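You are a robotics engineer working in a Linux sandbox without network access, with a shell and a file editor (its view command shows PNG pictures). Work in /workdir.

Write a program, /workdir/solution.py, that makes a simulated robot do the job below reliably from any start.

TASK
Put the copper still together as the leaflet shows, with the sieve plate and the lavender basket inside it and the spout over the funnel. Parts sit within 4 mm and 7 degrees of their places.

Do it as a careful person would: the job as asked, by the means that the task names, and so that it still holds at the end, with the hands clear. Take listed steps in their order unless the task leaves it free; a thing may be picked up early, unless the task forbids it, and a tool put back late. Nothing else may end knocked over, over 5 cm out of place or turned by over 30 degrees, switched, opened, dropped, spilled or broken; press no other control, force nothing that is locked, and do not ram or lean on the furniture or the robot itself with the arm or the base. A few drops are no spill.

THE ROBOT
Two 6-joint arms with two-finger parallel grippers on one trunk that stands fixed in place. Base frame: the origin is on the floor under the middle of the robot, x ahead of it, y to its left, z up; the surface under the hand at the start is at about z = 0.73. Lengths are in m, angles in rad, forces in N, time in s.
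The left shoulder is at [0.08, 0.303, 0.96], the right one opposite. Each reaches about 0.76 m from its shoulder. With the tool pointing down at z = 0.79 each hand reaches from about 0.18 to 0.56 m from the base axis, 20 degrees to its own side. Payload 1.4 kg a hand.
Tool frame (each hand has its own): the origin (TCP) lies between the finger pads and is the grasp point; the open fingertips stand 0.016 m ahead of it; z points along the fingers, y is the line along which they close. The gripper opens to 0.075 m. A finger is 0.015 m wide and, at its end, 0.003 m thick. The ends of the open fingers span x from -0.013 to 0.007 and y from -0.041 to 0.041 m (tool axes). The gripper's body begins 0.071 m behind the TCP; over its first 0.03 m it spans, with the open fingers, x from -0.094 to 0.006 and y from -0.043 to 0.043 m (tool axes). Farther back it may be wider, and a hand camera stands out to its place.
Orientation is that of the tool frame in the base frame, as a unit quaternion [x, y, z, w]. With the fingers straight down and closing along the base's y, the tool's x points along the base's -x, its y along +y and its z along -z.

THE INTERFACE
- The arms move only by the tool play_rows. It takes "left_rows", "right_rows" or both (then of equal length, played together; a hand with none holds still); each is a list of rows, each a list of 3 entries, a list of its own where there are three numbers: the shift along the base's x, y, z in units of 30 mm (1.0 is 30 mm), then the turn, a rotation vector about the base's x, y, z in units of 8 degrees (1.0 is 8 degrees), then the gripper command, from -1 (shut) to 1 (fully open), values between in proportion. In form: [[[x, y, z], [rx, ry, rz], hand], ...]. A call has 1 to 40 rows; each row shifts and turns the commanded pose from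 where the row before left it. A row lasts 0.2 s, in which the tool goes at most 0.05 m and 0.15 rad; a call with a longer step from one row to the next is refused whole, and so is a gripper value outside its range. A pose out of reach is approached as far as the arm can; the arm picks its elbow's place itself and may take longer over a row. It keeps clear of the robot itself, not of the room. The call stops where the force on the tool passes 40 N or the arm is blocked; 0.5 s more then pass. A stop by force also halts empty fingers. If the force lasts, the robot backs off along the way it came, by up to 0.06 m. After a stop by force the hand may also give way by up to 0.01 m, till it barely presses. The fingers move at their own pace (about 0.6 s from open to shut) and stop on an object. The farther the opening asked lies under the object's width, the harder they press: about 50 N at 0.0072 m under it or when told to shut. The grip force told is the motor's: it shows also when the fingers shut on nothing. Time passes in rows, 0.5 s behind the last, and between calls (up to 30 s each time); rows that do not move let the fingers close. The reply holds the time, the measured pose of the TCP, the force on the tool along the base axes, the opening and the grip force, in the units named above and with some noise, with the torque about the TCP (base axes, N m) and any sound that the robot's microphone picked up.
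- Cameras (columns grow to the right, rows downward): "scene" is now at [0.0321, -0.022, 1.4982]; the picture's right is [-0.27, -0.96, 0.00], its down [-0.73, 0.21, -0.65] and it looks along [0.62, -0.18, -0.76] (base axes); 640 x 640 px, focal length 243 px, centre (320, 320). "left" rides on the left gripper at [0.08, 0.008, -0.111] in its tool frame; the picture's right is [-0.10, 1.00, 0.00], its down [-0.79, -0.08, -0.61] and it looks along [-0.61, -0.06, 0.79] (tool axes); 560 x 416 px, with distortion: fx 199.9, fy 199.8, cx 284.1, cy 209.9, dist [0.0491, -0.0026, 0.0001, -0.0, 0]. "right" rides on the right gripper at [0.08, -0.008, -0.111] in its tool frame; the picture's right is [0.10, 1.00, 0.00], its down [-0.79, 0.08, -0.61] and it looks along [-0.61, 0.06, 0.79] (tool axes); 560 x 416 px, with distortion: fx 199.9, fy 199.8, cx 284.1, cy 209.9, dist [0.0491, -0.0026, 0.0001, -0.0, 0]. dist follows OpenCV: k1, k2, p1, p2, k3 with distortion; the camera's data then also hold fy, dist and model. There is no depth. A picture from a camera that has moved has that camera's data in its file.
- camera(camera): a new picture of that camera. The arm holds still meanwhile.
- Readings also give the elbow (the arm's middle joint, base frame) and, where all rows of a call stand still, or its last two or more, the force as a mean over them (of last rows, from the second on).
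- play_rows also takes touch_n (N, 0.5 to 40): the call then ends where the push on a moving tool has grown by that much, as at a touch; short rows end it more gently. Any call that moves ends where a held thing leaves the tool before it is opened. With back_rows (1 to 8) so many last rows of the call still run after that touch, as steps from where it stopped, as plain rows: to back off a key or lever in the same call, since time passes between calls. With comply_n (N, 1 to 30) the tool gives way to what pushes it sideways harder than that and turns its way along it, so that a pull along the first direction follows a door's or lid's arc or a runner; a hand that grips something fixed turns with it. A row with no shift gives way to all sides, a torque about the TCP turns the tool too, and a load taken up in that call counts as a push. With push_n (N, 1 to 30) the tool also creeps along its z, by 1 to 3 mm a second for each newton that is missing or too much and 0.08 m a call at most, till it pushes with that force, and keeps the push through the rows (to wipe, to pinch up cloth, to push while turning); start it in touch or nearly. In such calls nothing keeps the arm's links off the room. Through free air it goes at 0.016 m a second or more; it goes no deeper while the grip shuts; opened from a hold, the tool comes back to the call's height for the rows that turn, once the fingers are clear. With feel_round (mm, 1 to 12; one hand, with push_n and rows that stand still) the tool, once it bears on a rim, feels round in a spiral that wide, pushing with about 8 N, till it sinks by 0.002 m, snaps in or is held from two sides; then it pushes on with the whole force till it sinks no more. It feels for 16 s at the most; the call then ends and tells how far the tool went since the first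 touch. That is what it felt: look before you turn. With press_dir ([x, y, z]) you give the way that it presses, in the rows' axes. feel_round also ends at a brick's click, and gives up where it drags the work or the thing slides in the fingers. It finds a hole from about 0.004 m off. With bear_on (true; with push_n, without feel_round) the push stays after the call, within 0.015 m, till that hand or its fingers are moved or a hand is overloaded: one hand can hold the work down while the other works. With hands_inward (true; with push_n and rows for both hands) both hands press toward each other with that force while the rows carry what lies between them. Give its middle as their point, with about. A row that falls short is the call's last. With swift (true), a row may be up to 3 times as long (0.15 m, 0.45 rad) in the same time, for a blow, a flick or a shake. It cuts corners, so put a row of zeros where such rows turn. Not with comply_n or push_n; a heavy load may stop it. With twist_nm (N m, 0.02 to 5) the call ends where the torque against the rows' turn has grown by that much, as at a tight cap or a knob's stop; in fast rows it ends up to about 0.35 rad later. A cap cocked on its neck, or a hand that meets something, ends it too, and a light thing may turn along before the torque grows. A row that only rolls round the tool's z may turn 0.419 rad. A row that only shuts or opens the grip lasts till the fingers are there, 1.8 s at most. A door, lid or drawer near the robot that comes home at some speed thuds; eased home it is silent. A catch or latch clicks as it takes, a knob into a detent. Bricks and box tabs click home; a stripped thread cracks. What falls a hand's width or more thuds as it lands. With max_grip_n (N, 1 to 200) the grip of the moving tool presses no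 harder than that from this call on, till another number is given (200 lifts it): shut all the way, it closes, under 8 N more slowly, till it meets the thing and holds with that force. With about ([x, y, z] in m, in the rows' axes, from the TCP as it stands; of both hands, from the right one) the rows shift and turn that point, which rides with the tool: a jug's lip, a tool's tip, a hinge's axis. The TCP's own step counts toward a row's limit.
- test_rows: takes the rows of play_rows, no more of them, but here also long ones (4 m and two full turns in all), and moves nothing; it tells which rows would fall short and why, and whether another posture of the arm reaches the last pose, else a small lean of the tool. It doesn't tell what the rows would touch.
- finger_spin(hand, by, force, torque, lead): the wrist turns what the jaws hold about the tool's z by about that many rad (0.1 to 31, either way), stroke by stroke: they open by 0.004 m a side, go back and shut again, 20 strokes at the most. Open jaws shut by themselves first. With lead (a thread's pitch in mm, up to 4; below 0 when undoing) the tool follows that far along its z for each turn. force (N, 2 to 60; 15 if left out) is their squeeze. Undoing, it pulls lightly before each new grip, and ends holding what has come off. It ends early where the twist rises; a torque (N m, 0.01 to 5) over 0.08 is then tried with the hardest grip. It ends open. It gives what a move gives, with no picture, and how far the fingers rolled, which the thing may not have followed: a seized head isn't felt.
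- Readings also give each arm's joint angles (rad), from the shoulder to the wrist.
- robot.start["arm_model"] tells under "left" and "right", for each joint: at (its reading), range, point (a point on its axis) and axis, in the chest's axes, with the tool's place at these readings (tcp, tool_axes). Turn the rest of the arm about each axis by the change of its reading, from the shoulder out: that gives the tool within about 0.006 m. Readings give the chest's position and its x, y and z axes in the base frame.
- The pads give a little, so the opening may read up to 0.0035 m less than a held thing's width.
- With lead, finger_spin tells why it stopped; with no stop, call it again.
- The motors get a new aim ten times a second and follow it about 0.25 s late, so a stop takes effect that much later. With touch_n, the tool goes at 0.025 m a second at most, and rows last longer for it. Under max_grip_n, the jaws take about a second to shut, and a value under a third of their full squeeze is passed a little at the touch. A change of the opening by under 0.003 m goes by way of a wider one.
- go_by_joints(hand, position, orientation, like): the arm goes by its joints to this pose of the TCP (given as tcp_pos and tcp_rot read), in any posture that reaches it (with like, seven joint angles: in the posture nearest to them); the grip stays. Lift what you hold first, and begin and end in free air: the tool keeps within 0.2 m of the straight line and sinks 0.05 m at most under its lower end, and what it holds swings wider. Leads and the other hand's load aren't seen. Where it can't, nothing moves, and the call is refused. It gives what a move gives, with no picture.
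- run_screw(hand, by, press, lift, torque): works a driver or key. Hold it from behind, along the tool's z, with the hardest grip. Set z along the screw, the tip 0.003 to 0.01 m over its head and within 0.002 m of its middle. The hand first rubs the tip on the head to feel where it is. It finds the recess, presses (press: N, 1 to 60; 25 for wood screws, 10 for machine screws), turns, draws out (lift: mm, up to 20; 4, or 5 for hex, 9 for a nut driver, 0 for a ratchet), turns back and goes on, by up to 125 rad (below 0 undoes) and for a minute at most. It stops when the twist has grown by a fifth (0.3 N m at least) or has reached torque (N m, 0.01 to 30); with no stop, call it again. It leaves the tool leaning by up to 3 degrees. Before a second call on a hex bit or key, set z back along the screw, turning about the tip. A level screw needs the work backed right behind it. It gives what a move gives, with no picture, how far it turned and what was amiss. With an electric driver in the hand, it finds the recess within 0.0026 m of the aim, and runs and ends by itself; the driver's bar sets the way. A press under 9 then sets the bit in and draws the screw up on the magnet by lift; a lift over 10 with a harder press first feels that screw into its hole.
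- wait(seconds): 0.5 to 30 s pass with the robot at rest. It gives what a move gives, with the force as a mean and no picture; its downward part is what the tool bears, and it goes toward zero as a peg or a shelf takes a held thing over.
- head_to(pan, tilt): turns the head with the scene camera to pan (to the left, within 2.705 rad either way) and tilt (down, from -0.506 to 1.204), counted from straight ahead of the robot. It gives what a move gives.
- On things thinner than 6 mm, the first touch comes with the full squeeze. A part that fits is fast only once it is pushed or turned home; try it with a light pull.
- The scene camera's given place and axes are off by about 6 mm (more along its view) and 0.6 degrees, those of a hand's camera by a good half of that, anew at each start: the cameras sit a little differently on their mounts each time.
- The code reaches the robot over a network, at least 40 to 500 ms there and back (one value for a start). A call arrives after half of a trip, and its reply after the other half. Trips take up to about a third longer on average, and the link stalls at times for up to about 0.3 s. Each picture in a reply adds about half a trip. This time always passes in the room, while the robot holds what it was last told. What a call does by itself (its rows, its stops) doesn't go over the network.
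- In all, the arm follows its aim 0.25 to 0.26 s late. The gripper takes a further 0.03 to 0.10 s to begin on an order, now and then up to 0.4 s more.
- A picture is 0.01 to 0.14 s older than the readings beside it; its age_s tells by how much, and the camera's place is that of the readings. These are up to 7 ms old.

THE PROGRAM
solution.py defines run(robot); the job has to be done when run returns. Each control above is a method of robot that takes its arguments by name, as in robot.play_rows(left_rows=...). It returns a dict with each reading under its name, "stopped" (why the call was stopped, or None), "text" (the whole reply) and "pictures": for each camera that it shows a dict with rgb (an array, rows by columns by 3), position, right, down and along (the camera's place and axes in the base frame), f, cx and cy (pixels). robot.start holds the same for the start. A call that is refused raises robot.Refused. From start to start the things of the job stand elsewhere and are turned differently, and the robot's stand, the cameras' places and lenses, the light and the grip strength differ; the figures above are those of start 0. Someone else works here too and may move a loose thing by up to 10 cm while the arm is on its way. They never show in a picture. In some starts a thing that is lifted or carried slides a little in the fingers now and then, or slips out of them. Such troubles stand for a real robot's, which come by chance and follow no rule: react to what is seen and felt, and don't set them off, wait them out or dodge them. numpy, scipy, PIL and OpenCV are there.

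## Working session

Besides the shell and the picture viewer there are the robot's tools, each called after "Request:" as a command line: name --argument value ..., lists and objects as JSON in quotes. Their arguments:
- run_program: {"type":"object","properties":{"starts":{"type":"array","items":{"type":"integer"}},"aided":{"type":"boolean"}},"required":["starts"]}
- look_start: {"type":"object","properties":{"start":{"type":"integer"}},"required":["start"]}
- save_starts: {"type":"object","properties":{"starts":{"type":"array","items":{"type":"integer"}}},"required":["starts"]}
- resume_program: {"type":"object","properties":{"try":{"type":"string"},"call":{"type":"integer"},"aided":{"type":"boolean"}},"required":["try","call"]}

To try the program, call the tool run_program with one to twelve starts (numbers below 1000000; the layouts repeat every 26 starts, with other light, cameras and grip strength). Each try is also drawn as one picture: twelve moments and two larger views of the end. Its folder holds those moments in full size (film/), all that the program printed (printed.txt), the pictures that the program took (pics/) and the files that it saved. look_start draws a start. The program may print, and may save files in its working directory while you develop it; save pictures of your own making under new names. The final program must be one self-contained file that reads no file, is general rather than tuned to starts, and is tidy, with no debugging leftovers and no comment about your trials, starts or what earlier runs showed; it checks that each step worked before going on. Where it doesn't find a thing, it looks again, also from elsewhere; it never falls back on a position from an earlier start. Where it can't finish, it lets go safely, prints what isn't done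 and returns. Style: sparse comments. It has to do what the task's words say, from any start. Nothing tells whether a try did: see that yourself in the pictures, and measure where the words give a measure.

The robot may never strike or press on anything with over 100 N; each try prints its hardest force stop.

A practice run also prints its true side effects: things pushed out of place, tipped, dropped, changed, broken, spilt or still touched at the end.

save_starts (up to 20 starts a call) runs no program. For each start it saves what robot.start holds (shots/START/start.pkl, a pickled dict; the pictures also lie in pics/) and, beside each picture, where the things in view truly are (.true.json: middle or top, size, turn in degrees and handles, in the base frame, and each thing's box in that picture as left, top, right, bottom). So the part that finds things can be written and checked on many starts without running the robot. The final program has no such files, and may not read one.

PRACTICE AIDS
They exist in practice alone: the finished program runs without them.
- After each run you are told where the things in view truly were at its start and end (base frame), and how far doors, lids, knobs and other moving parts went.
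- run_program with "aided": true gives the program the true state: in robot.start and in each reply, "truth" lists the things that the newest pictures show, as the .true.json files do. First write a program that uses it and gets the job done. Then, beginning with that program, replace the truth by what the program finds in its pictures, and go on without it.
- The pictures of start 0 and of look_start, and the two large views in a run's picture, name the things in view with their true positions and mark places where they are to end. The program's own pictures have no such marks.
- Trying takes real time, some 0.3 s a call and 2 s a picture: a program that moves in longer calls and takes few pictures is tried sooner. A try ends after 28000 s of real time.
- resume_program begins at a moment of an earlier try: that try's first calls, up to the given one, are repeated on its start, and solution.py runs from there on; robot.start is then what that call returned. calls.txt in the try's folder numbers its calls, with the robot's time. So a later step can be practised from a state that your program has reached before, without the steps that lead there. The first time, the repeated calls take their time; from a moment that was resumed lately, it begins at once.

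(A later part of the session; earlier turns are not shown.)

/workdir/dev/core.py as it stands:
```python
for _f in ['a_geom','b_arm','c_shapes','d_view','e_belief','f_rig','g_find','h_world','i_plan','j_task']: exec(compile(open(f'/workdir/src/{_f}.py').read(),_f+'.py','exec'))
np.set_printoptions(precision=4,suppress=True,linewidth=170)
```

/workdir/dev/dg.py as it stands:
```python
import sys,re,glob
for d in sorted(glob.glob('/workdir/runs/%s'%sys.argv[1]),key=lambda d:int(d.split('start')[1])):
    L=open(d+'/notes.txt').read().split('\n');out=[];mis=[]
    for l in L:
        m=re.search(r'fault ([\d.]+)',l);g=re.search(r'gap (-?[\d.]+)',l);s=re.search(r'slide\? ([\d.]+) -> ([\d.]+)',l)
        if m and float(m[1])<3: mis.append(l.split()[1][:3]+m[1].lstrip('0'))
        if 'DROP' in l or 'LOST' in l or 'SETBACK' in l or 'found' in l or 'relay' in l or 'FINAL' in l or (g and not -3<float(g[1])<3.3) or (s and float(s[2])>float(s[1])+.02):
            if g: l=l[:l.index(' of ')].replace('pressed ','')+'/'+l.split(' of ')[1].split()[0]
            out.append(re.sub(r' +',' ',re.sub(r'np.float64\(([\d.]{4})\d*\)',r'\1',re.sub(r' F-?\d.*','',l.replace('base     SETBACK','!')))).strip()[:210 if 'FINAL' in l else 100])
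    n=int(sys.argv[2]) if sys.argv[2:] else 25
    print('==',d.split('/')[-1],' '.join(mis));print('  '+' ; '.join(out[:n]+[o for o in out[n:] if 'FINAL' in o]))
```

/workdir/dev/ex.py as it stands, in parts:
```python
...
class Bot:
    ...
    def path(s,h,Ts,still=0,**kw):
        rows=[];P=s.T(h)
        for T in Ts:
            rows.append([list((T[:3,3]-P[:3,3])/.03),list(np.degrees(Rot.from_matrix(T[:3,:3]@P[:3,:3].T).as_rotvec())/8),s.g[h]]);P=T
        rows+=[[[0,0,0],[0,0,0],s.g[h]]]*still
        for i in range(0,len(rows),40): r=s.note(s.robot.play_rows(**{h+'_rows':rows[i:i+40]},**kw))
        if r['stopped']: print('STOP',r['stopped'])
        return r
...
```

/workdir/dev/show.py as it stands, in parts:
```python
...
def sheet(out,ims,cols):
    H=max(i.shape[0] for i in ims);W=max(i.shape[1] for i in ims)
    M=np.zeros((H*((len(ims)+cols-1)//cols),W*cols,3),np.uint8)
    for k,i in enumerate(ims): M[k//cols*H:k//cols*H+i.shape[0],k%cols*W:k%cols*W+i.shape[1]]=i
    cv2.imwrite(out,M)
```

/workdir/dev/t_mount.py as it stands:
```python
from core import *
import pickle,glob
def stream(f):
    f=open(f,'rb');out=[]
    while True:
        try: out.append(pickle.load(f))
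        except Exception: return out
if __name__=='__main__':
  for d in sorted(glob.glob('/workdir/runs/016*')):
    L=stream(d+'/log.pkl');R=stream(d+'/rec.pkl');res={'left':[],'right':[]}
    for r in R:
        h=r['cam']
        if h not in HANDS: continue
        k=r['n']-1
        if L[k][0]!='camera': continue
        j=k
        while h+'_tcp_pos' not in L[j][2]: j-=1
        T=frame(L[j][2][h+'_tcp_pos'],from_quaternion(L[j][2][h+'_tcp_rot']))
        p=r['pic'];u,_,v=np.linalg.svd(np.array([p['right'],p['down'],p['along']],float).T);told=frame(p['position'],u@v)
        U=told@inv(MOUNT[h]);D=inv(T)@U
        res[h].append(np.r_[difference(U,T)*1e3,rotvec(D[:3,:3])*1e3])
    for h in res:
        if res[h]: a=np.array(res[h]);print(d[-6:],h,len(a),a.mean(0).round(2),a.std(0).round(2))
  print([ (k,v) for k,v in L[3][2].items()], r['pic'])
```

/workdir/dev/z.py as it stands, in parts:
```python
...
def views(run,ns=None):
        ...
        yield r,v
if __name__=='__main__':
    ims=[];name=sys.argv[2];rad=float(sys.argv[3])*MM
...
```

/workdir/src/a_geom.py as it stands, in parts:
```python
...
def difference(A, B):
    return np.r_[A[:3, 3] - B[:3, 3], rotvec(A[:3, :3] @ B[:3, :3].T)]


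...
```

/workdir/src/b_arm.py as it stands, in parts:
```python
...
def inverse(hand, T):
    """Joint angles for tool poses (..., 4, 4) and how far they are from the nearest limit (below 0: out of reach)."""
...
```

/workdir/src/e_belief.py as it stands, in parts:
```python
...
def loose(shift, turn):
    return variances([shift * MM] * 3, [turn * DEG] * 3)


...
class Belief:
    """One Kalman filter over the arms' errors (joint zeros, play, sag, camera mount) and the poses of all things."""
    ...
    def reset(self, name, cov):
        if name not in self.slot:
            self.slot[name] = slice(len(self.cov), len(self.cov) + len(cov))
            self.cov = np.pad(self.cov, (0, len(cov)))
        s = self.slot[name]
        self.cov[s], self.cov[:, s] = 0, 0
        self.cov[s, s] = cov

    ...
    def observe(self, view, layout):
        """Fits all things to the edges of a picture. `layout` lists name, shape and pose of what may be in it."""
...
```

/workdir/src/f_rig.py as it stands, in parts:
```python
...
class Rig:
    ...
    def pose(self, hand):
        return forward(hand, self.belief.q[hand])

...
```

```bash
cd /workdir; python dev/dg.py '026*' 60; grep -n "boiler" runs/026_start10/notes.txt | head -40 | cut -c1-170
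```

```text
== 026_start2 fla.59 pil.21 bur.13 fun.50 sto.21 buc.31 boi.28 coi.39 sie.18 col.27 bas.16 hel.13
  45 flask DROP at [ 0.34 -0.27 0.75] ; 49 flask slide? 0.18 -> 0.66 [ 2.1 0.2 -25.1 -0.4 4.4 -0. ] ; 50 ! the flask has slid in the fingers ; 82 coil LOST ; 132 coil found {} ; 153 coil found {'coil': [0.64, 0.64, 0.5]} ; 167 pillar DROP at [ 0.38 -0.34 0.78] ; 170 ! the pillar slipped out of the fingers ; 179 pillar found {} ; 200 pillar found {'pillar': [0.66, 0.66, 0.53]} ; 638 swan DROP at [ 0.53 -0.3 0.86] ; 641 ! the swan slipped out of the fingers ; 650 swan found {} ; 671 swan found {'swan': [0.35, 0.55, 0.47]} ; 675 swan plan right c64.0 lean 9 7 relay t96 ; 690 swan slide? 0.47 -> 0.66 [-0.4 1.8 -0.8 3.7 1.7 1.9] ; 691 ! no clear way for the right arm ; 708 swan plan right c56.1 lean 21 16 relay t96 ; 726 ! no clear way for the right arm ; 745 swan plan right c62.1 lean 17 16 relay t96 ; 761 ! no clear way for the right arm ; 787 swan plan right c57.7 lean 16 16 relay t96 ; 804 swan slide? 0.43 -> 0.64 [ 0.9 1.7 -0.6 1.6 -0.3 1.1] ; 820 swan plan right c43.2 lean 3 3 relay t90 ; 835 swan slide? 0.27 -> 0.33 [ 0.5 -0.6 18.6 -0.3 -1.4 0.3] ; 837 swan slide? 0.24 -> 0.32 [ 1.8 0.3 13.8 0.2 0.3 0.6] ; 839 swan slide? 0.24 -> 0.29 [ 1.7 0.2 13.7 -0. 0.6 0.5] ; 857 swan plan right c54.8 lean 29 69 relay t3 ; 872 swan slide? 0.43 -> 0.64 [ 2.1 -0. -10.3 1.2 -0.5 1.7] ; 873 ! no clear way for the right arm ; 889 swan plan right c48.0 lean 29 69 relay t3 ; 904 ! the swan slipped out of the fingers ; 911 swan found {'swan': [0.63, 0.64, 0.5]} ; 999 FINAL fl1.3 pi1.1 bu0.5 fu2.3 st0.5 bu1.8 bo1.5 co2.3 si0.5 co1.8 ba2.5 he1.8 sw293.6t97y6z-191 th399.4z-233
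== 026_start6 fla.29 pil1.89 pil.30 pil.28 bur.16 fun.30 sto.17 buc.31 boi.43 coi.44 sie.30 col.29 bas.28 hel.29
  45 flask DROP at [ 0.4 -0.3 0.77] ; 48 ! the flask slipped out of the fingers ; 57 flask found {'flask': [0.75, 0.75, 0.5]} ; 110 pillar DROP at [ 0.35 -0.27 0.79] ; 113 ! the pillar slipped out of the fingers ; 122 pillar found {} ; 143 pillar found {'pillar': [0.74, 0.74, 0.44]} ; 143 pillar plan right c27.2 lean 1 0 relay t90 ; 452 coil slide? 0.40 -> 0.44 [-7.2 -3.7 1. -2.6 5.1 -0. ] ; 620 swan DROP at [ 0.5 -0.35 0.81] ; 623 ! the swan slipped out of the fingers ; 632 swan found {'swan': [0.47, 0.47, 0.47]} ; 646 swan slide? 0.21 -> 0.43 [-13.8 -39.6 -31.7 -22.5 7.8 0. ] ; 662 swan gap -6.5/9.0 ; 680 swan gap -10.2/9.0 ; 695 swan gap -8.2/9.0 ; 711 swan gap -11.5/9.0 ; 726 swan gap -8.0/9.0 ; 741 swan gap -7.3/9.0 ; 747 swan slide? 0.47 -> 0.53 [ 22.7 -7.4 -17.4 -3.7 -10.3 -1.1] ; 751 swan gap -10.0/0.0 ; 760 swan gap -24.4/0.0 ; 763 swan slide? 0.49 -> 0.54 [-2.8 -0. 15.4 0.3 1.1 -0.1] ; 769 swan slide? 0.37 -> 0.40 [-17.7 2.7 17.9 2.3 9.3 1.1] ; 776 swan gap -7.4/0.0 ; 777 swan slide? 0.45 -> 0.49 [-3.3 -0.7 16.1 -0.1 1.9 -0.4] ; 786 ! the swan has shifted in the fingers ; 804 swan gap -6.8/30.0 ; 812 swan LOST ; 818 swan found {'swan': [0.37, 0.56, 0.47]} ; 818 swan plan right c37.1 lean 28 54 relay t4 ; 822 swan plan right c44.5 lean 12 12 relay t83 ; 837 swan slide? 0.38 -> 0.66 [ 0.4 0.3 2.1 3.3 6.5 -1. ] ; 849 swan gap -5.7/0.0 ; 857 ! no way to take the swan ; 863 swan LOST ; 869 swan found {'swan': [0.61, 0.61, 0.5]} ; 869 swan plan right c38.3 lean 28 69 relay t3 ; 873 swan plan right c48.4 lean 6 6 relay t102 ; 877 swan plan right c51.4 lean 8 7 relay t96 ; 908 swan plan right c51.8 lean 8 7 relay t96 ; 922 ! the swan slipped out of the fingers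 ; 929 swan found {'swan': [0.61, 0.61, 0.5]} ; 999 FINAL fl1.4 pi0.0t180 bu0.0 fu0.0 st1.0 bu0.5 bo2.0 co2.5 si1.4 co1.4 ba2.2 he2.2 sw272.6t97y155z-191 th435.5z-233
== 026_start7 fla.16 pil.86 pil.99 pil.38 pil.32 pil.32 pil.32 pil.88 pil2.82 pil.35 pil.47 pil.80 bur.19 fun.90 fun.56 sto.33 buc.38 boi.57 coi.26 sie.50 col.74 bas.45 hel.91 hel.90 hel1.04 hel.85
  51 coil found {} ; 51 ! not found: coil ; 61 column LOST ; 67 coil found {'coil': [0.64, 0.65, 0.56]} ; 88 column found {'column': [0.65, 0.64, 0.56]} ; 102 flask DROP at [ 0.38 -0.26 0.77] ; 105 ! the flask slipped out of the fingers ; 114 flask found {'flask': [0.75, 0.75, 0.5]} ; 166 pillar DROP at [ 0.44 -0.33 0.78] ; 169 ! the pillar slipped out of the fingers ; 178 pillar found {'pillar': [0.65, 0.65, 0.53]} ; 212 pillar slide? 0.43 -> 0.46 [ 6.2 1. -7.5 1.2 -7.4 0.1] ; 261 burner plan left c17.1 lean 0 0 relay t0 ; 305 ! the seat of the burner has moved ; 331 ! the seat of the burner has moved ; 373 ! the seat of the burner has moved ; 421 ! the seat of the burner has moved ; 472 pillar slide? 0.44 -> 0.62 [ -0.6 0. -12.9 0.1 0.5 -0. ] ; 496 pillar gap 9.6/12.1 ; 544 ! the seat of the burner has moved ; 726 bucket gap 8.2/10.0 ; 1031 swan DROP at [ 0.6 -0.36 0.8 ] ; 1034 ! the swan slipped out of the fingers ; 1043 swan found {} ; 1064 swan found {'swan': [0.34, 0.5, 0.38]} ; 1064 ! no way to take the swan ; 1068 ! no way to take the swan ; 1072 ! no way to take the swan ; 1076 ! no way to take the swan ; 1080 ! no way to take the swan ; 1084 ! no way to take the swan ; 1088 ! no way to take the swan ; 1092 ! no way to take the swan ; 1096 ! no way to take the swan ; 1100 ! no way to take the swan ; 1104 ! no way to take the swan ; 1108 ! no way to take the swan ; 999 FINAL fl1.9 pi0.9 bu1.0 fu2.9 st1.0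 bu1.9 bo2.4 co2.8 si2.4 co2.9 ba2.9 he2.9 sw311.2t114y16z-181 th323.0z-233
== 026_start10 fla.32 pil.25 bur.24 fun.34 sto.42 buc.21 boi.85 coi.57 sie.27 col.37 bas.51 hel.37 swa.33 the.43 fun.42 the.42
  35 ! the flask is not where it was ; 41 flask LOST ; 47 flask found {'flask': [0.73, 0.73, 0.56]} ; 61 flask DROP at [ 0.42 -0.46 0.78] ; 64 ! the flask slipped out of the fingers ; 73 flask found {'flask': [0.71, 0.7, 0.56]} ; 124 pillar DROP at [ 0.35 -0.47 0.77] ; 128 pillar slide? 0.33 -> 0.53 [ 1.2 0.2 -21.9 0.5 -1.5 0. ] ; 129 ! the pillar has slid in the fingers ; 166 pillar gap 4.6/12.1 ; 204 pillar gap 15.5/12.1 ; 386 ! the boiler is not where it was ; 399 ! the boiler is not where it was ; 413 ! the boiler is not where it was ; 427 ! the boiler is not where it was ; 440 ! the boiler is not where it was ; 454 ! the boiler is not where it was ; 473 boiler slide? 0.42 -> 0.62 [ 3.2 -1.1 -0.7 -0.4 -0.8 0.1] ; 716 swan DROP at [ 0.56 -0.44 0.83] ; 719 ! the swan slipped out of the fingers ; 728 swan found {'swan': [0.63, 0.63, 0.5]} ; 728 swan plan right c36.4 lean 22 22 relay t101 ; 786 swan slide? 0.33 -> 0.39 [10.3 -0.5 -4.5 -0.6 -4.9 1.7] ; 786 ! the swan has shifted in the fingers ; 789 swan slide? 0.36 -> 0.54 [ 1.5 2.8 0.1 -0.7 2.3 3.5] ; 807 swan LOST ; 813 swan found {'swan': [0.58, 0.59, 0.5]} ; 813 swan plan right c56.4 lean 9 7 relay t96 ; 817 swan plan right c51.3 lean 30 30 relay t100 ; 821 swan plan right c46.8 lean 6 6 relay t93 ; 825 swan plan right c50.3 lean 6 6 relay t93 ; 844 ! the swan slipped out of the fingers ; 851 swan found {} ; 872 swan found {'swan': [0.32, 0.6, 0.44]} ; 872 swan plan right c30.5 lean 24 56 relay t4 ; 940 swan slide? 0.44 -> 0.70 [-1.6 -5.7 3.9 -3.8 1.5 0.7] ; 999 FINAL fl1.4 pi1.0 bu1.0 fu2.0 st1.4 bu1.1 bo1.4 co2.1 si1.0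 co2.2 ba2.0 he2.8 sw2.5 th3.0
106:306 funnel   inspect   F0 0 0 w56 | funn 0.76/78 flas 0.69/41 | true 1 -1 27 t0 b-t 0.2 0.4 -0.0 t0.5 LOW boiler 0.27/42
141:377 boiler   plan left c6.9 lean 50 50 True
142:380 boiler   inspect   F-0 -0 -0 w60 | boil 0.68/215 | abs t0 b-t -13.2 8.8 -0.5 t0.1
143:380 boiler   fault 121.55
144:382 boiler   hover     e1.3 0.4 36.9 r0.5 F0 0 1 w60 | boil 0.36/307 | abs t0 b-t -13.1 9.1 -0.4 t0.0
145:386 boiler   at grasp  e0.8 -1.2 8.8 r0.3 F-0 0 1 w60 | boil 0.32/304 | abs t0 b-t -13.0 9.2 -0.4 t0.0
146:386 base     SETBACK the boiler is not where it was
147:389 boiler   inspect   F0 0 -1 w60 | boil 0.70/216 | abs t0 b-t -12.4 9.1 -0.8 t0.3
148:391 boiler   inspect   F-0 1 -0 w60 | boil 0.65/218 | abs t0 b-t -12.6 9.2 -0.6 t0.1
149:391 boiler   fault 121.69
150:391 boiler   plan left c6.9 lean 50 50 True
151:393 boiler   inspect   F2 -0 -1 w60 | boil 0.68/221 | abs t0 b-t -13.0 9.2 -0.3 t0.0
152:393 boiler   fault 121.67
153:395 boiler   hover     e-0.6 -0.3 40.6 r0.6 F-1 -0 -1 w60 | boil 0.39/298 | abs t0 b-t -13.3 9.4 -0.2 t0.1
154:399 boiler   at grasp  e0.6 0.5 8.7 r0.7 F-0 0 -0 w60 | boil 0.31/303 | abs t0 b-t -13.2 9.4 -0.3 t0.1
155:399 base     SETBACK the boiler is not where it was
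156:402 boiler   inspect   F-0 -0 -1 w60 | boil 0.70/218 | abs t0 b-t -12.5 9.2 -0.7 t0.2
157:404 boiler   inspect   F-0 0 -1 w60 | boil 0.68/217 | abs t0 b-t -12.7 9.3 -0.6 t0.1
158:404 boiler   fault 121.70
159:404 boiler   plan left c6.9 lean 50 50 True
160:406 boiler   inspect   F1 -2 -0 w60 | boil 0.69/217 | abs t0 b-t -12.7 9.3 -0.3 t0.1
161:406 boiler   fault 121.73
162:408 boiler   hover     e-0.0 -0.5 39.9 r0.4 F-1 -0 -0 w60 | boil 0.41/300 | abs t0 b-t -12.9 9.4 -0.2 t0.1
163:413 boiler   at grasp  e0.7 -0.1 7.8 r0.6 F-1 -1 0 w60 | boil 0.32/300 | abs t0 b-t -12.8 9.4 -0.3 t0.1
164:413 base     SETBACK the boiler is not where it was
165:416 boiler   inspect   F1 -0 0 w60 | boil 0.70/217 | abs t0 b-t -12.4 9.2 -0.8 t0.1
166:418 boiler   inspect   F-1 1 0 w60 | boil 0.67/217 | abs t0 b-t -12.6 9.4 -0.6 t0.1
167:418 boiler   fault 121.75
168:418 boiler   plan left c7.7 lean 50 50 True
169:420 boiler   inspect   F2 -0 -0 w60 | boil 0.68/217 | abs t0 b-t -12.8 9.3 -0.3 t0.0
170:420 boiler   fault 121.73
171:422 boiler   hover     e-1.0 0.6 40.3 r1.0 F-2 -0 0 w60 | boil 0.47/301 | abs t0 b-t -13.0 9.3 -0.2 t0.1
172:427 boiler   at grasp  e2.0 0.5 8.7 r0.7 F-1 0 0 w60 | boil 0.32/304 | abs t0 b-t -12.9 9.3 -0.3 t0.1
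173:427 base     SETBACK the boiler is not where it was
174:430 boiler   inspect   F0 -0 -1 w60 | boil 0.70/219 | abs t0 b-t -12.3 9.4 -0.6 t0.2
175:432 boiler   inspect   F0 1 1 w60 | boil 0.68/218 | abs t0 b-t -12.6 9.5 -0.5 t0.1
176:432 boiler   fault 121.81
177:432 boiler   plan left c8.7 lean 60 60 True
178:434 boiler   inspect   F0 -1 -0 w60 | boil 0.69/219 | abs t0 b-t -12.8 9.5 -0.2 t0.1
179:434 boiler   fault 121.78
```

```bash
cd /workdir; grep -n -B3 -A3 "seat of the burner" runs/026_start7/notes.txt | head -50 | cut -c1-170; head -12 runs/026_start7/notes.txt | cut -c1-170
```

```text
114-301 burner   shut 28.9 of 30.0 e0.6 1.0 -0.0 r0.2
115-303 burner   lifted    F0 -0 -0 w29 | burn 0.68/102 base 0.65/9 | abs t1 b-t 8.9 2.1 1.2 t0.4
116-305 burner   over      e5.6 5.2 41.3 r0.9 F5 1 -1 w29 | burn 0.65/102 base 0.17/174 | true -17 83 57 t1 b-t 12.0 6.6 5.4 t0.8 LOW funnel 0.25/51, sieve 0.20/37
117:305 base     SETBACK the seat of the burner has moved
118-307 base     inspect   F-3 -2 -2 w29 | base 0.11/277 base 0.11/277 | true 0 0 0 t0 b-t 0.0 0.0 0.0 t0.3 LOW funnel 0.14/92, thermometer 0.02/45, bucket 0.23/81
119-309 base     inspect   F1 -1 1 w29 | base 0.76/277 base 0.76/277 | true 0 0 0 t0 b-t 0.0 0.0 0.0 t0.3
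120-311 base     inspect   F-0 -1 1 w29 | base 0.80/265 base 0.80/265 | true 0 0 0 t0 b-t 0.0 0.0 0.0 t0.3
--
132-327 thermometer fault -  
133-329 burner   over      e-0.0 -5.5 29.9 r1.1 F-0 -1 -0 w29 | burn 0.66/102 base 0.26/179 | true -17 79 49 t1 b-t 6.6 0.2 1.9 t1.1 LOW funnel 0.31/44, pillar 0.13/38
134-331 burner   near      e-0.0 -1.3 24.1 r0.4 F-0 0 -1 w29 | burn 0.67/102 base 0.23/168 | true -17 83 43 t0 b-t 6.5 0.1 2.1 t0.3 LOW funnel 0.27/39, pillar 0.09/32
135:331 base     SETBACK the seat of the burner has moved
136-333 base     inspect   F1 -1 -1 w29 | base 0.76/279 base 0.76/279 | true 0 0 0 t0 b-t 0.0 0.0 0.0 t0.3
137-335 base     inspect   F1 1 -1 w29 | base 0.78/274 base 0.78/274 | true 0 0 0 t0 b-t 0.0 0.0 0.0 t0.3
138-337 pillar   inspect   F0 -0 -0 w29 | pill 0.70/69 base 0.80/320 | true 4 -34 32 t0 b-t 1.7 0.2 1.0 t1.8
--
157-369 burner   lifted    F0 -0 -1 w29 | burn 0.67/99 | abs t1 b-t 9.0 2.4 0.8 t0.5
158-371 burner   over      e-4.8 -0.3 33.3 r1.5 F-3 -2 -0 w29 | burn 0.62/99 base 0.28/168 | true -24 82 52 t1 b-t 9.2 2.3 2.2 t1.4 LOW funnel 0.21/34, sieve 0.20/45, pil
159-373 burner   near      e2.3 2.0 28.5 r0.2 F-2 -1 -1 w29 | burn 0.65/99 base 0.23/164 | true -16 84 47 t0 b-t 8.0 2.4 2.5 t0.2 LOW funnel 0.27/42, pillar 0.12/32
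160:373 base     SETBACK the seat of the burner has moved
161-375 base     inspect   F-2 -1 -1 w29 | base 0.74/274 base 0.74/274 | true 0 0 0 t0 b-t 0.0 0.0 0.0 t0.3
162-377 base     inspect   F1 -1 -1 w29 | base 0.79/270 base 0.79/270 | true 0 0 0 t0 b-t 0.0 0.0 0.0 t0.3
163-379 pillar   inspect   F-1 1 -0 w29 | pill 0.76/75 base 0.78/288 | true 4 -34 32 t0 b-t 0.8 -0.4 0.8 t0.7
--
187-417 burner   shut 28.9 of 30.0 e0.7 -0.9 -0.4 r0.5
188-419 burner   lifted    F-0 1 -0 w29 | burn 0.68/99 base 0.64/9 | abs t1 b-t 9.4 1.7 1.9 t0.4
189-421 burner   over      e-2.0 3.7 31.0 r1.8 F4 1 -1 w29 | burn 0.66/99 base 0.14/159 | true -25 81 49 t2 b-t 13.0 7.4 3.0 t1.8 LOW funnel 0.27/34, sieve 0.17/42, pilla
190:421 base     SETBACK the seat of the burner has moved
191-423 base     inspect   F-3 0 -1 w29 | base 0.19/244 base 0.19/244 | true 0 0 0 t0 b-t 0.0 0.0 0.0 t0.2 LOW funnel 0.10/83, thermometer 0.09/59
192-425 base     inspect   F-1 -0 -0 w29 | base 0.57/290 base 0.57/290 | true 0 0 0 t0 b-t 0.0 0.0 0.0 t0.4
193-427 base     inspect   F1 -0 -0 w29 | base 0.72/292 base 0.72/292 | true 0 0 0 t0 b-t 0.0 0.0 0.0 t0.3
--
240-540 burner   shut 28.9 of 30.0 e0.7 -1.1 -0.6 r0.3
241-542 burner   lifted    F2 2 -0 w29 | burn 0.69/100 | abs t1 b-t 8.9 3.0 0.7 t0.8
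242-544 burner   over      e3.2 5.2 38.2 r0.8 F3 1 0 w29 | burn 0.65/100 base 0.14/167 | true -20 85 55 t0 b-t 12.7 4.7 4.2 t0.7 LOW funnel 0.20/42, pillar 0.09/35
243:544 base     SETBACK the seat of the burner has moved
244-546 base     inspect   F-3 -0 -1 w29 | base 0.17/270 base 0.17/270 | true 0 0 0 t0 b-t 0.0 0.0 0.0 t0.3 LOW funnel 0.11/90, thermometer 0.08/42, bucket 0.27/79
245-548 base     inspect   F1 0 0 w29 | base 0.69/274 base 0.69/274 | true 0 0 0 t0 b-t 0.0 0.0 0.0 t0.5
246-550 base     inspect   F1 -0 0 w29 | base 0.76/251 base 0.76/251 | true 0 0 0 t0 b-t 0.0 0.0 0.0 t0.4
 51 coil     found {} 
 51 base     SETBACK not found: coil
 53 bucket   inspect   F-2 0 -0 w75 | buck 0.72/193 | abs t6 b-t 16.4 4.9 -0.7 t6.2 LOW column 0.19/236
 55 bucket   inspect   F-0 -1 -1 w75 | buck 0.66/215 pill 0.78/77 | abs t6 b-t 16.3 5.2 -0.2 t6.0 LOW column 0.09/244
 55 bucket   fault -  
 57 column   inspect   F0 -1 -0 w75 | colu 0.23/185 boil 0.49/47 | true 28 136 -17 t0 b-t -257.8 -895.4 16.0 t7.6
 59 column   inspect   F-0 0 0 w75 | colu 0.23/172 | true 28 136 -17 t0 b-t -259.7 -896.0 18.2 t7.8
 61 column   inspect   F1 -0 1 w75 | colu 0.20/179 | true 28 136 -17 t0 b-t -259.7 -896.0 18.1 t7.7
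 61 column   LOST     
 63 column   search    F0 1 0 w75 | 
 65 column   search    F-0 -0 -0 w75 | 
 67 column   search    F1 0 -0 w75 | 
```

```bash
cd /workdir/dev; python - <<'E'
import sys,glob,cv2
from show import sheet
ims=[]
for run,n in [('026_start10',382),('026_start10',386),('026_start7',305),('026_start7',307),('026_start7',331),('026_start7',309)]:
    f=glob.glob('/workdir/runs/%s/v%03d_*'%(run,n))[0];im=cv2.resize(cv2.imread(f),(700,520),interpolation=cv2.INTER_AREA);cv2.putText(im,f.split('/')[-1],(3,15),0,.5,(0,255,255),1);ims.append(im)
sheet('/workdir/pics/a.png',ims,2)
E
sed -n 96,135p ../runs/026_start7/notes.txt | cut -c1-180
```

```text
264 burner   inspect   F-0 0 0 w48 | burn 0.64/75 base 0.59/20 | abs t0 b-t 6.4 4.2 -0.1 t0.0
264 burner   fault 89.87
266 burner   hover     e2.0 -0.9 48.2 r0.1 F-1 1 -0 w48 | burn 0.70/94 | abs t0 b-t 6.4 4.1 -0.1 t0.0
270 burner   at grasp  e-2.3 -0.8 6.2 r0.4 F-0 0 0 w48 | burn 0.67/110 | abs t0 b-t 6.4 4.2 -0.1 t0.0
272 burner   shut 28.9 of 30.0 e-1.2 -1.1 0.2 r0.1
274 burner   lifted    F0 0 -1 w29 | burn 0.63/94 | abs t1 b-t 6.7 4.4 0.9 t0.5
276 burner   over      e4.3 1.9 37.4 r1.0 F1 0 -1 w29 | burn 0.67/95 base 0.69/36 | abs t0 b-t 9.5 3.3 1.4 t0.5
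278 burner   near      e0.0 -3.2 24.7 r0.7 F1 0 1 w29 | burn 0.65/95 base 0.71/42 | abs t1 b-t 9.3 3.1 0.7 t0.5
282 burner   aligned   e-0.7 -0.3 2.0 r0.7 F0 0 0 w29
283 burner   pressed gap 0.8 of 0.0 0.8/2.4 F0 -1 2 w29
287 burner   left      F-1 0 -1 w46 | burn 0.63/94 base 0.79/30 | abs t0 b-t 9.4 2.7 0.3 t0.1
289 burner   inspect   F0 1 0 w46 | burn 0.66/70 base 0.81/168 | abs t0 b-t 9.4 2.7 0.4 t0.6
289 burner   fault 69.61
289 burner   plan right c10.2 lean 0 0 True
292 burner   inspect   F0 1 0 w48 | burn 0.60/65 | abs t0 b-t 9.1 2.3 0.2 t0.1
292 burner   fault 69.65
294 burner   hover     e-0.9 1.2 46.2 r0.8 F-0 -0 0 w48 | burn 0.71/95 base 0.71/16 | abs t0 b-t 9.2 2.4 0.1 t0.1
298 burner   at grasp  e-0.7 -1.4 7.6 r0.5 F0 -0 1 w48 | burn 0.69/113 | abs t0 b-t 9.3 2.5 0.1 t0.1
301 burner   shut 28.9 of 30.0 e0.6 1.0 -0.0 r0.2
303 burner   lifted    F0 -0 -0 w29 | burn 0.68/102 base 0.65/9 | abs t1 b-t 8.9 2.1 1.2 t0.4
305 burner   over      e5.6 5.2 41.3 r0.9 F5 1 -1 w29 | burn 0.65/102 base 0.17/174 | true -17 83 57 t1 b-t 12.0 6.6 5.4 t0.8 LOW funnel 0.25/51, sieve 0.20/37
305 base     SETBACK the seat of the burner has moved
307 base     inspect   F-3 -2 -2 w29 | base 0.11/277 base 0.11/277 | true 0 0 0 t0 b-t 0.0 0.0 0.0 t0.3 LOW funnel 0.14/92, thermometer 0.02/45, bucket 0.23/81
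309 base     inspect   F1 -1 1 w29 | base 0.76/277 base 0.76/277 | true 0 0 0 t0 b-t 0.0 0.0 0.0 t0.3
311 base     inspect   F-0 -1 1 w29 | base 0.80/265 base 0.80/265 | true 0 0 0 t0 b-t 0.0 0.0 0.0 t0.3
313 funnel   inspect   F1 1 -1 w29 | funn 0.83/72 flas 0.75/48 | true -125 32 -19 t0 b-t -1.4 -0.7 0.7 t1.9
315 funnel   inspect   F1 0 -1 w29 | funn 0.76/74 flas 0.74/31 | true -125 32 -19 t0 b-t -1.6 -0.7 -0.4 t1.1
315 funnel   fault 39.51
317 bucket   inspect   F0 1 -0 w29 | buck 0.65/162 | abs t6 b-t 15.9 4.7 0.3 t4.0
319 bucket   inspect   F1 -1 0 w29 | buck 0.56/194 pill 0.78/45 | abs t6 b-t 16.1 4.4 0.1 t4.6
319 bucket   fault 102.44
321 sieve    inspect   F-0 0 -1 w29 | siev 0.80/46 boil 0.68/78 | abs t0 b-t 9.6 2.8 1.3 t1.0
323 sieve    inspect   F1 0 -1 w29 | siev 0.77/61 boil 0.62/110 | abs t0 b-t 9.5 2.9 1.4 t0.9
323 sieve    fault -  
325 thermometer inspect   F-1 -0 -1 w29 | ther 0.71/59 swan 0.64/108 | abs t0 b-t 13.3 6.1 -1.1 t2.4
327 thermometer inspect   F2 -1 -0 w29 | ther 0.65/59 swan 0.78/135 | abs t0 b-t 13.0 6.3 -0.7 t1.1
327 thermometer fault -  
329 burner   over      e-0.0 -5.5 29.9 r1.1 F-0 -1 -0 w29 | burn 0.66/102 base 0.26/179 | true -17 79 49 t1 b-t 6.6 0.2 1.9 t1.1 LOW funnel 0.31/44, pillar 0.13/38
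331 burner   near      e-0.0 -1.3 24.1 r0.4 F-0 0 -1 w29 | burn 0.67/102 base 0.23/168 | true -17 83 43 t0 b-t 6.5 0.1 2.1 t0.3 LOW funnel 0.27/39, pillar 0.09/32
331 base     SETBACK the seat of the burner has moved
```

View /workdir/pics/a.png

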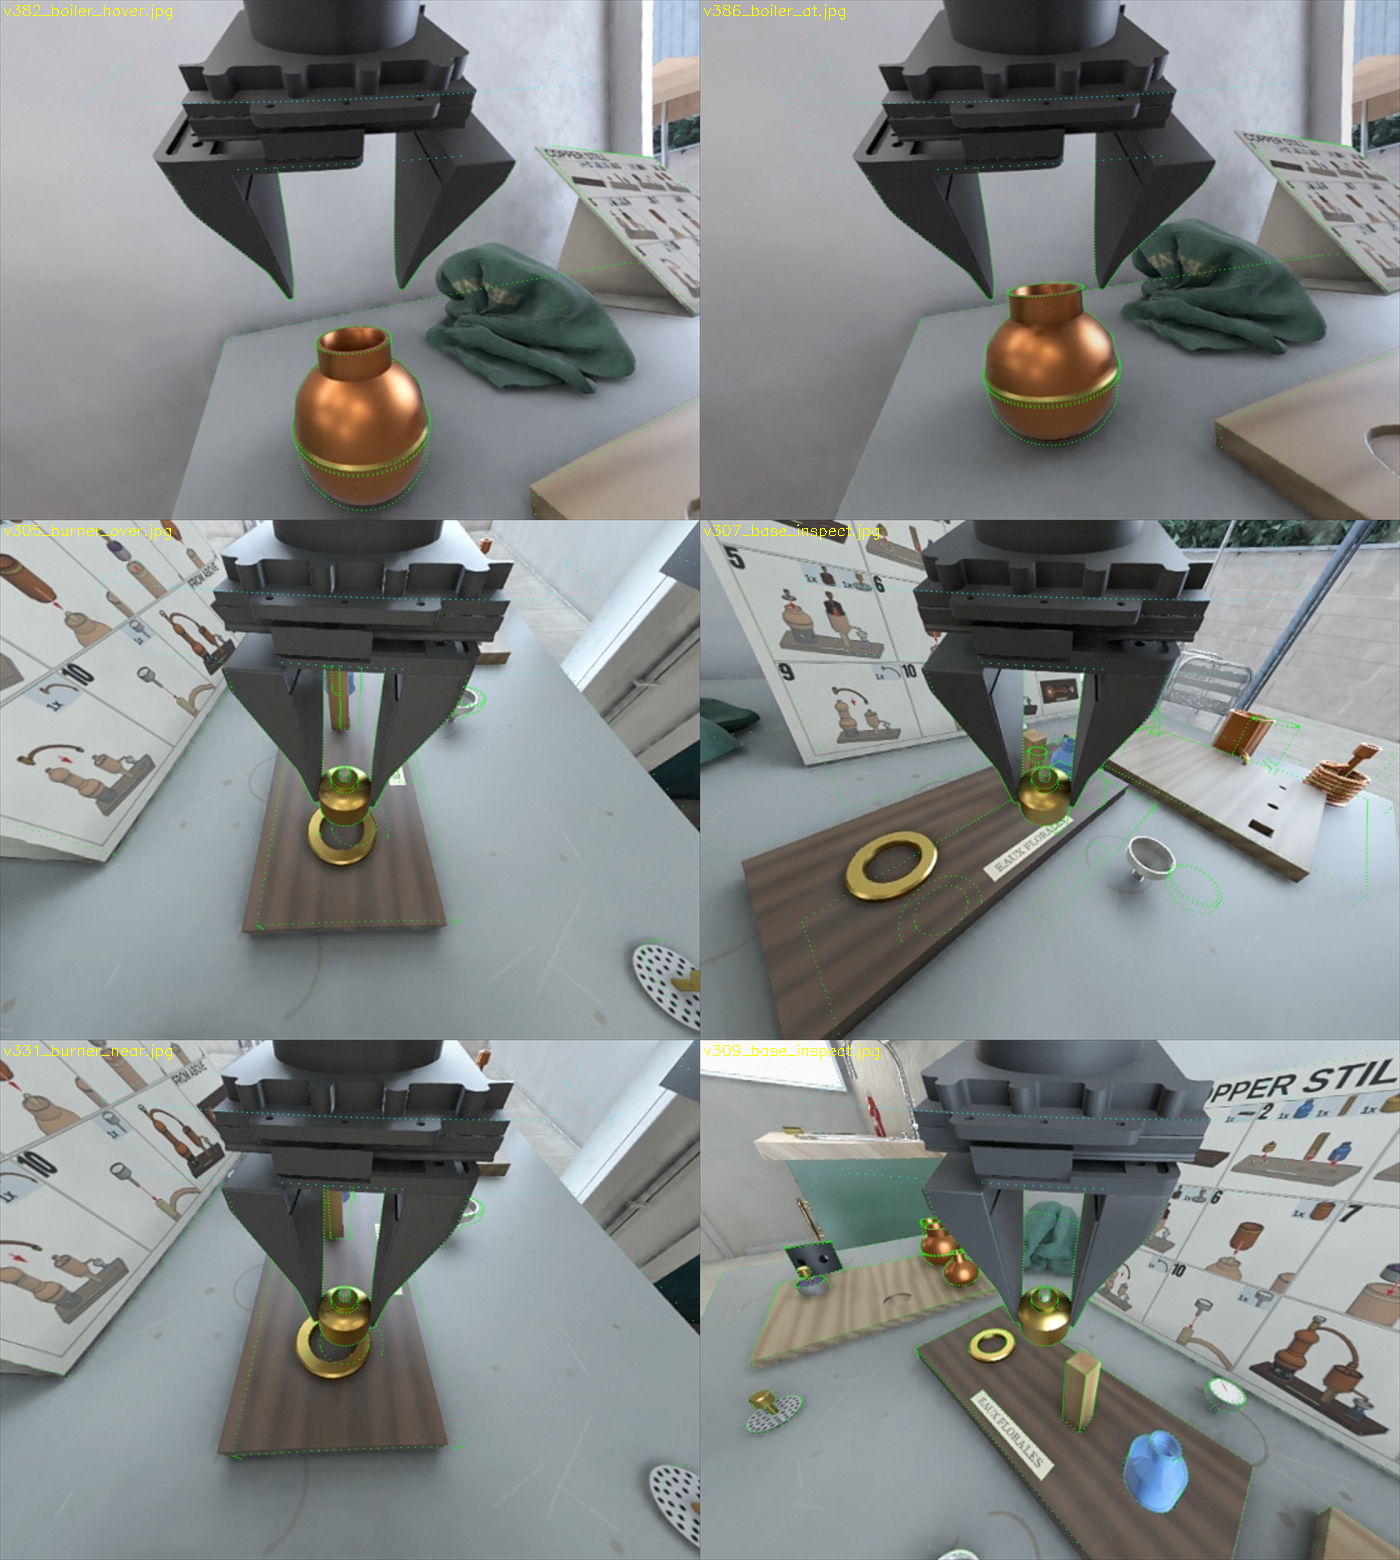

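```bash
cd /workdir/dev; cat > /tmp/a.py <<'E'
import sys; sys.path.insert(0,'/workdir/dev')
from spy import *
from t_mount import stream
L=list(stream('/workdir/runs/026_start7/log.pkl'));Rr={r['n']:r for r in stream('/workdir/runs/026_start7/rec.pkl')}
for n in list(range(302,311))+list(range(328,333))+list(range(420,426)):
    name,k,r=L[n-1]
    print(n,name,len(k.get('right_rows',[])),'t%.1f'%r.get('t',0),r.get('stopped'),r.get('right_tcp_pos'),r.get('right_joint angles'),r.get('right_contact_force'),r.get('right_moment'),(Rr[n]['q']['right'].round(3),Rr[n]['pic'].get('age_s')) if n in Rr else '')
print(L[303][2]['text'])
E
python /tmp/a.py
```

```text
302 play_rows 6 t688.5 None [0.3206, 0.0192, 0.7894] [0.949, 0.956, 0.0, 1.211, 1.079, 1.574, -0.609] [0.5, -0.2, -0.2] [-0.02, 0.0, 0.02] 
303 camera 0 t0.0 None None None None None (array([ 0.952,  0.953,  1.215,  1.079, -0.001,  0.608]), 0.115)
304 play_rows 34 t697.2 None [0.5252, -0.0808, 0.7962] [0.365, 1.3, 0.0, 0.483, 1.48, 1.585, 1.943] [5.3, 1.4, -1.3] [-0.03, -0.04, -0.02] 
305 camera 0 t0.0 None None None None None (array([ 0.364,  1.274,  0.489,  1.464, -0.015, -1.944]), 0.131)
306 play_rows 13 t701.8 None [0.4931, -0.1431, 0.8469] [0.386, 0.925, 0.0, 0.997, 1.237, 1.913, 1.175] [-2.9, -1.8, -2.4] [-0.01, 0.0, -0.04] 
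307 camera 0 t0.0 None None None None None (array([ 0.391,  0.923,  0.996,  1.238, -0.342, -1.177]), 0.132)
308 play_rows 20 t707.6 None [0.5082, -0.1939, 0.87] [0.211, 0.777, 0.0, 1.168, 1.019, 1.377, -0.539] [1.0, -0.6, 0.6] [-0.01, 0.02, -0.01] 
309 camera 0 t0.0 None None None None None (array([0.215, 0.772, 1.178, 1.017, 0.193, 0.538]), 0.139)
310 play_rows 21 t713.9 None [0.5125, -0.139, 0.8714] [0.536, 0.833, 0.0, 1.168, 1.155, 1.892, -1.834] [-0.5, -1.2, 0.6] [0.01, 0.03, -0.02] 
328 play_rows 29 t765.3 None [0.5249, -0.0851, 0.7975] [0.361, 1.213, 0.0, 0.649, 1.381, 1.595, 1.944] [-0.2, -0.7, -0.2] [0.01, 0.02, -0.01] 
329 camera 0 t0.0 None None None None None (array([ 0.364,  1.213,  0.65 ,  1.385, -0.024, -1.946]), 0.132)
330 play_rows 4 t768.0 None [0.5244, -0.0809, 0.7915] [0.365, 1.216, 0.0, 0.67, 1.351, 1.581, 1.946] [-0.1, 0.2, -0.7] [0.0, 0.02, 0.01] 
331 camera 0 t0.0 None None None None None (array([ 0.367,  1.215,  0.672,  1.354, -0.011, -1.947]), 0.14)
332 play_rows 13 t772.5 None [0.5032, -0.1328, 0.8626] [0.391, 0.929, 0.0, 0.927, 1.255, 1.89, 1.154] [0.9, -0.6, -0.8] [0.02, 0.02, -0.01] 
420 play_rows 34 t972.8 None [0.5268, -0.0788, 0.8003] [0.367, 1.292, 0.0, 0.487, 1.475, 1.58, 1.951] [3.5, 1.4, -0.9] [-0.03, 0.07, 0.03] 
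421 camera 0 t0.0 None None None None None (array([ 0.369,  1.291,  0.493,  1.48 , -0.01 , -1.951]), 0.134)
422 play_rows 10 t976.7 None [0.5297, -0.2055, 0.8604] [-0.003, 0.991, 0.0, 0.932, 1.323, 1.236, 1.587] [-2.8, 0.1, -1.2] [-0.01, 0.01, 0.0] 
423 camera 0 t0.0 None None None None None (array([-0.001,  0.987,  0.946,  1.322,  0.333, -1.587]), 0.117)
424 play_rows 18 t982.7 None [0.4774, -0.1005, 0.877] [0.597, 0.764, 0.0, 1.216, 1.086, 2.241, 1.314] [-0.6, -0.2, -0.1] [0.0, -0.02, 0.04] 
425 camera 0 t0.0 None None None None None (array([ 0.601,  0.765,  1.215,  1.09 , -0.67 , -1.315]), 0.124)
t: 697.2
left_tcp_pos: [0.22, 0.3113, 1.0136]
left_tcp_rot: [-0.032, 0.993, -0.01, 0.114]
left_contact_force: [-0.6, -0.8, 0.6]
left_mean force: [-0.09, -0.27, 0.08]
left_moment: [0.03, -0.03, 0.04]
left_grip_width: 0.0458
left_grip_force: 0.1
left_joint angles: [-0.099, -0.454, 0.0, 2.023, 1.346, 1.536, -0.031]
left_elbow: [-0.0349, 0.2901, 1.1972]
right_tcp_pos: [0.5252, -0.0808, 0.7962]
right_tcp_rot: [0.708, 0.703, -0.059, -0.019]
right_contact_force: [5.3, 1.4, -1.3]
right_mean force: [0.69, 0.69, -0.81]
right_moment: [-0.03, -0.04, -0.02]
right_grip_width: 0.0289
right_grip_force: 26.5
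right_joint angles: [0.365, 1.3, 0.0, 0.483, 1.48, 1.585, 1.943]
right_elbow: [0.3159, -0.2021, 1.03]
right joints allow a turn about the tool's z of: [0.0, 0.0]
chest position: [0.0001, 0.0001, 0.9602]
chest axes: [[1.0, 0.0, 0.0001], [0.0, 1.0, 0.0], [-0.0001, 0.0, 1.0]]
head pan, tilt: [-0.201, 1.0]
```

```bash
cd /workdir/dev; cat > t_cam.py <<'E'
from z import *
def refit(r,v,sig=(20,3)):
    B=Belief();name=v.name
    things={n:T for n,T in r['things'].items() if n not in r['holder']}
    for n,T in things.items(): B.put(n,T,loose(.01,.01))
    B.reset('scene',loose(*sig));v.name='scene';v.told=v.pose;P0=v.pose
    lay=lambda view:[(n,SHAPES[n],B.pose[n]) for n in things]+[(':',s,T) for n,s,T in v.fixed]+[(':',SHAPES[n],r['things'][n]) for n in r['holder']]
    for k in range(2):
        seen=B.observe(v,lay);B.reset('scene',loose(3,.7))
    v.name=name
    return v.pose,P0,seen
if __name__=='__main__':
  for r,v in views(sys.argv[1],[int(a) for a in sys.argv[2:]]):
    P,P0,seen=refit(r,v);h=v.name;q=r['q'][h]
    d=difference(P,P0);T0=r['tools'][h];T1=P@inv(P0)@T0
    print(r['n'],'base %.2f'%seen.get('base',(0,))[0],(d*([1e3]*3+[1/DEG]*3)).round(1),'q',q.round(2),'dq deg',((inverse(h,T1)[0]-inverse(h,T0)[0])/DEG).round(1),'bend',((inverse(h,T0)[0]-q)/DEG).round(1))
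E
python t_cam.py 026_start7 303 305 307 309 329 331 333 371 373 421 423 544 546
```

```text
303 base 0.67 [ 0.4  0.2 -0.8  0.1 -0.   0. ] q [ 0.95  0.95  1.21  1.08 -0.    0.61] dq deg [-0.   0.1 -0.  -0.2  0.   0. ] bend [ 1.4 -2.1  4.6 -8.   0.2 -1.3]
305 base 0.65 [-11.4  -5.1   1.    0.5  -0.7   0.1] q [ 0.36  1.27  0.49  1.46 -0.01 -1.94] dq deg [-0.1 -5.6 10.9 -6.1  0.2  0.1] bend [  0.9  -7.1  13.8 -12.3   0.4  -0.6]
307 base 0.52 [-20.   -9.3 -18.3  -2.2   4.4   0.2] q [ 0.39  0.92  1.    1.24 -0.34 -1.18] dq deg [-0.  -0.8  6.5 -0.9 -0.3  0.2] bend [ 0.6 -3.5  6.2 -8.6  0.7 -0.7]
309 base 0.75 [ 0.  -0.1 -0.1  0.  -0.   0. ] q [0.21 0.77 1.18 1.02 0.19 0.54] dq deg [-0.  -0.   0.1 -0.   0.   0. ] bend [ 0.6 -3.1  4.9 -7.6  0.7 -0.3]
329 base 0.66 [-8.1 -0.5 -0.8  0.1 -0.1  0.5] q [ 0.36  1.21  0.65  1.38 -0.02 -1.95] dq deg [ 0.2 -2.5  5.1 -2.7  0.1  0.2] bend [  0.2  -5.3  10.4 -10.6   0.4  -0.6]
331 base 0.66 [-7.9 -0.1 -0.9  0.1 -0.   0.5] q [ 0.37  1.21  0.67  1.35 -0.01 -1.95] dq deg [ 0.3 -2.2  4.6 -2.4  0.1  0.2] bend [  0.3  -5.1  10.  -10.4   0.4  -0.6]
333 base 0.74 [ 0.1  0.  -0.2 -0.   0.  -0. ] q [ 0.39  0.93  0.93  1.26 -0.32 -1.16] dq deg [ 0.   0.1 -0.1  0.  -0.  -0. ] bend [ 0.6 -3.7  6.7 -8.5  0.6 -0.6]
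371 base 0.64 [-10.4  -1.8  -1.2  -0.   -0.1   0.3] q [ 0.37  1.22  0.63  1.41 -0.02 -1.94] dq deg [ 0.2 -3.5  7.  -3.6 -0.   0. ] bend [  0.6  -5.4  10.6 -10.8   0.5  -0.5]
373 base 0.64 [-9.6 -2.5 -0.8 -0.  -0.1  0.2] q [ 0.36  1.23  0.63  1.37 -0.01 -1.95] dq deg [ 0.1 -3.4  6.9 -3.5 -0.1  0.1] bend [  0.6  -5.4  10.7 -10.9   0.5  -0.5]
421 base 0.68 [-11.1  -5.8   1.3   0.2  -0.3  -0. ] q [ 0.37  1.29  0.49  1.48 -0.01 -1.95] dq deg [-0.1 -5.3 10.2 -5.2  0.1  0.1] bend [  0.9  -6.8  13.6 -12.5   0.5  -0.5]
423 base 0.41 [-10.1   0.3 -16.5  -0.2   4.   -0.2] q [-0.    0.99  0.95  1.32  0.33 -1.59] dq deg [ 0.1 -0.2  4.3 -0.1 -0.2 -0.2] bend [ 0.4 -3.4  6.  -8.3  0.7  0. ]
544 base 0.62 [-12.3  -4.9  -3.1  -0.1   0.5   0.1] q [ 0.37  1.27  0.51  1.46 -0.02 -1.95] dq deg [-0.  -4.5  9.4 -4.4  0.   0.1] bend [  0.8  -6.8  13.2 -12.4   0.5  -0.6]
546 base 0.68 [-13.5 -10.7 -11.8  -1.3   1.8   0.1] q [ 0.39  0.93  0.96  1.26 -0.34 -1.17] dq deg [-0.5 -2.2  6.9 -2.8 -0.4  0.6] bend [ 0.8 -3.5  6.6 -8.5  0.8 -0.5]
```

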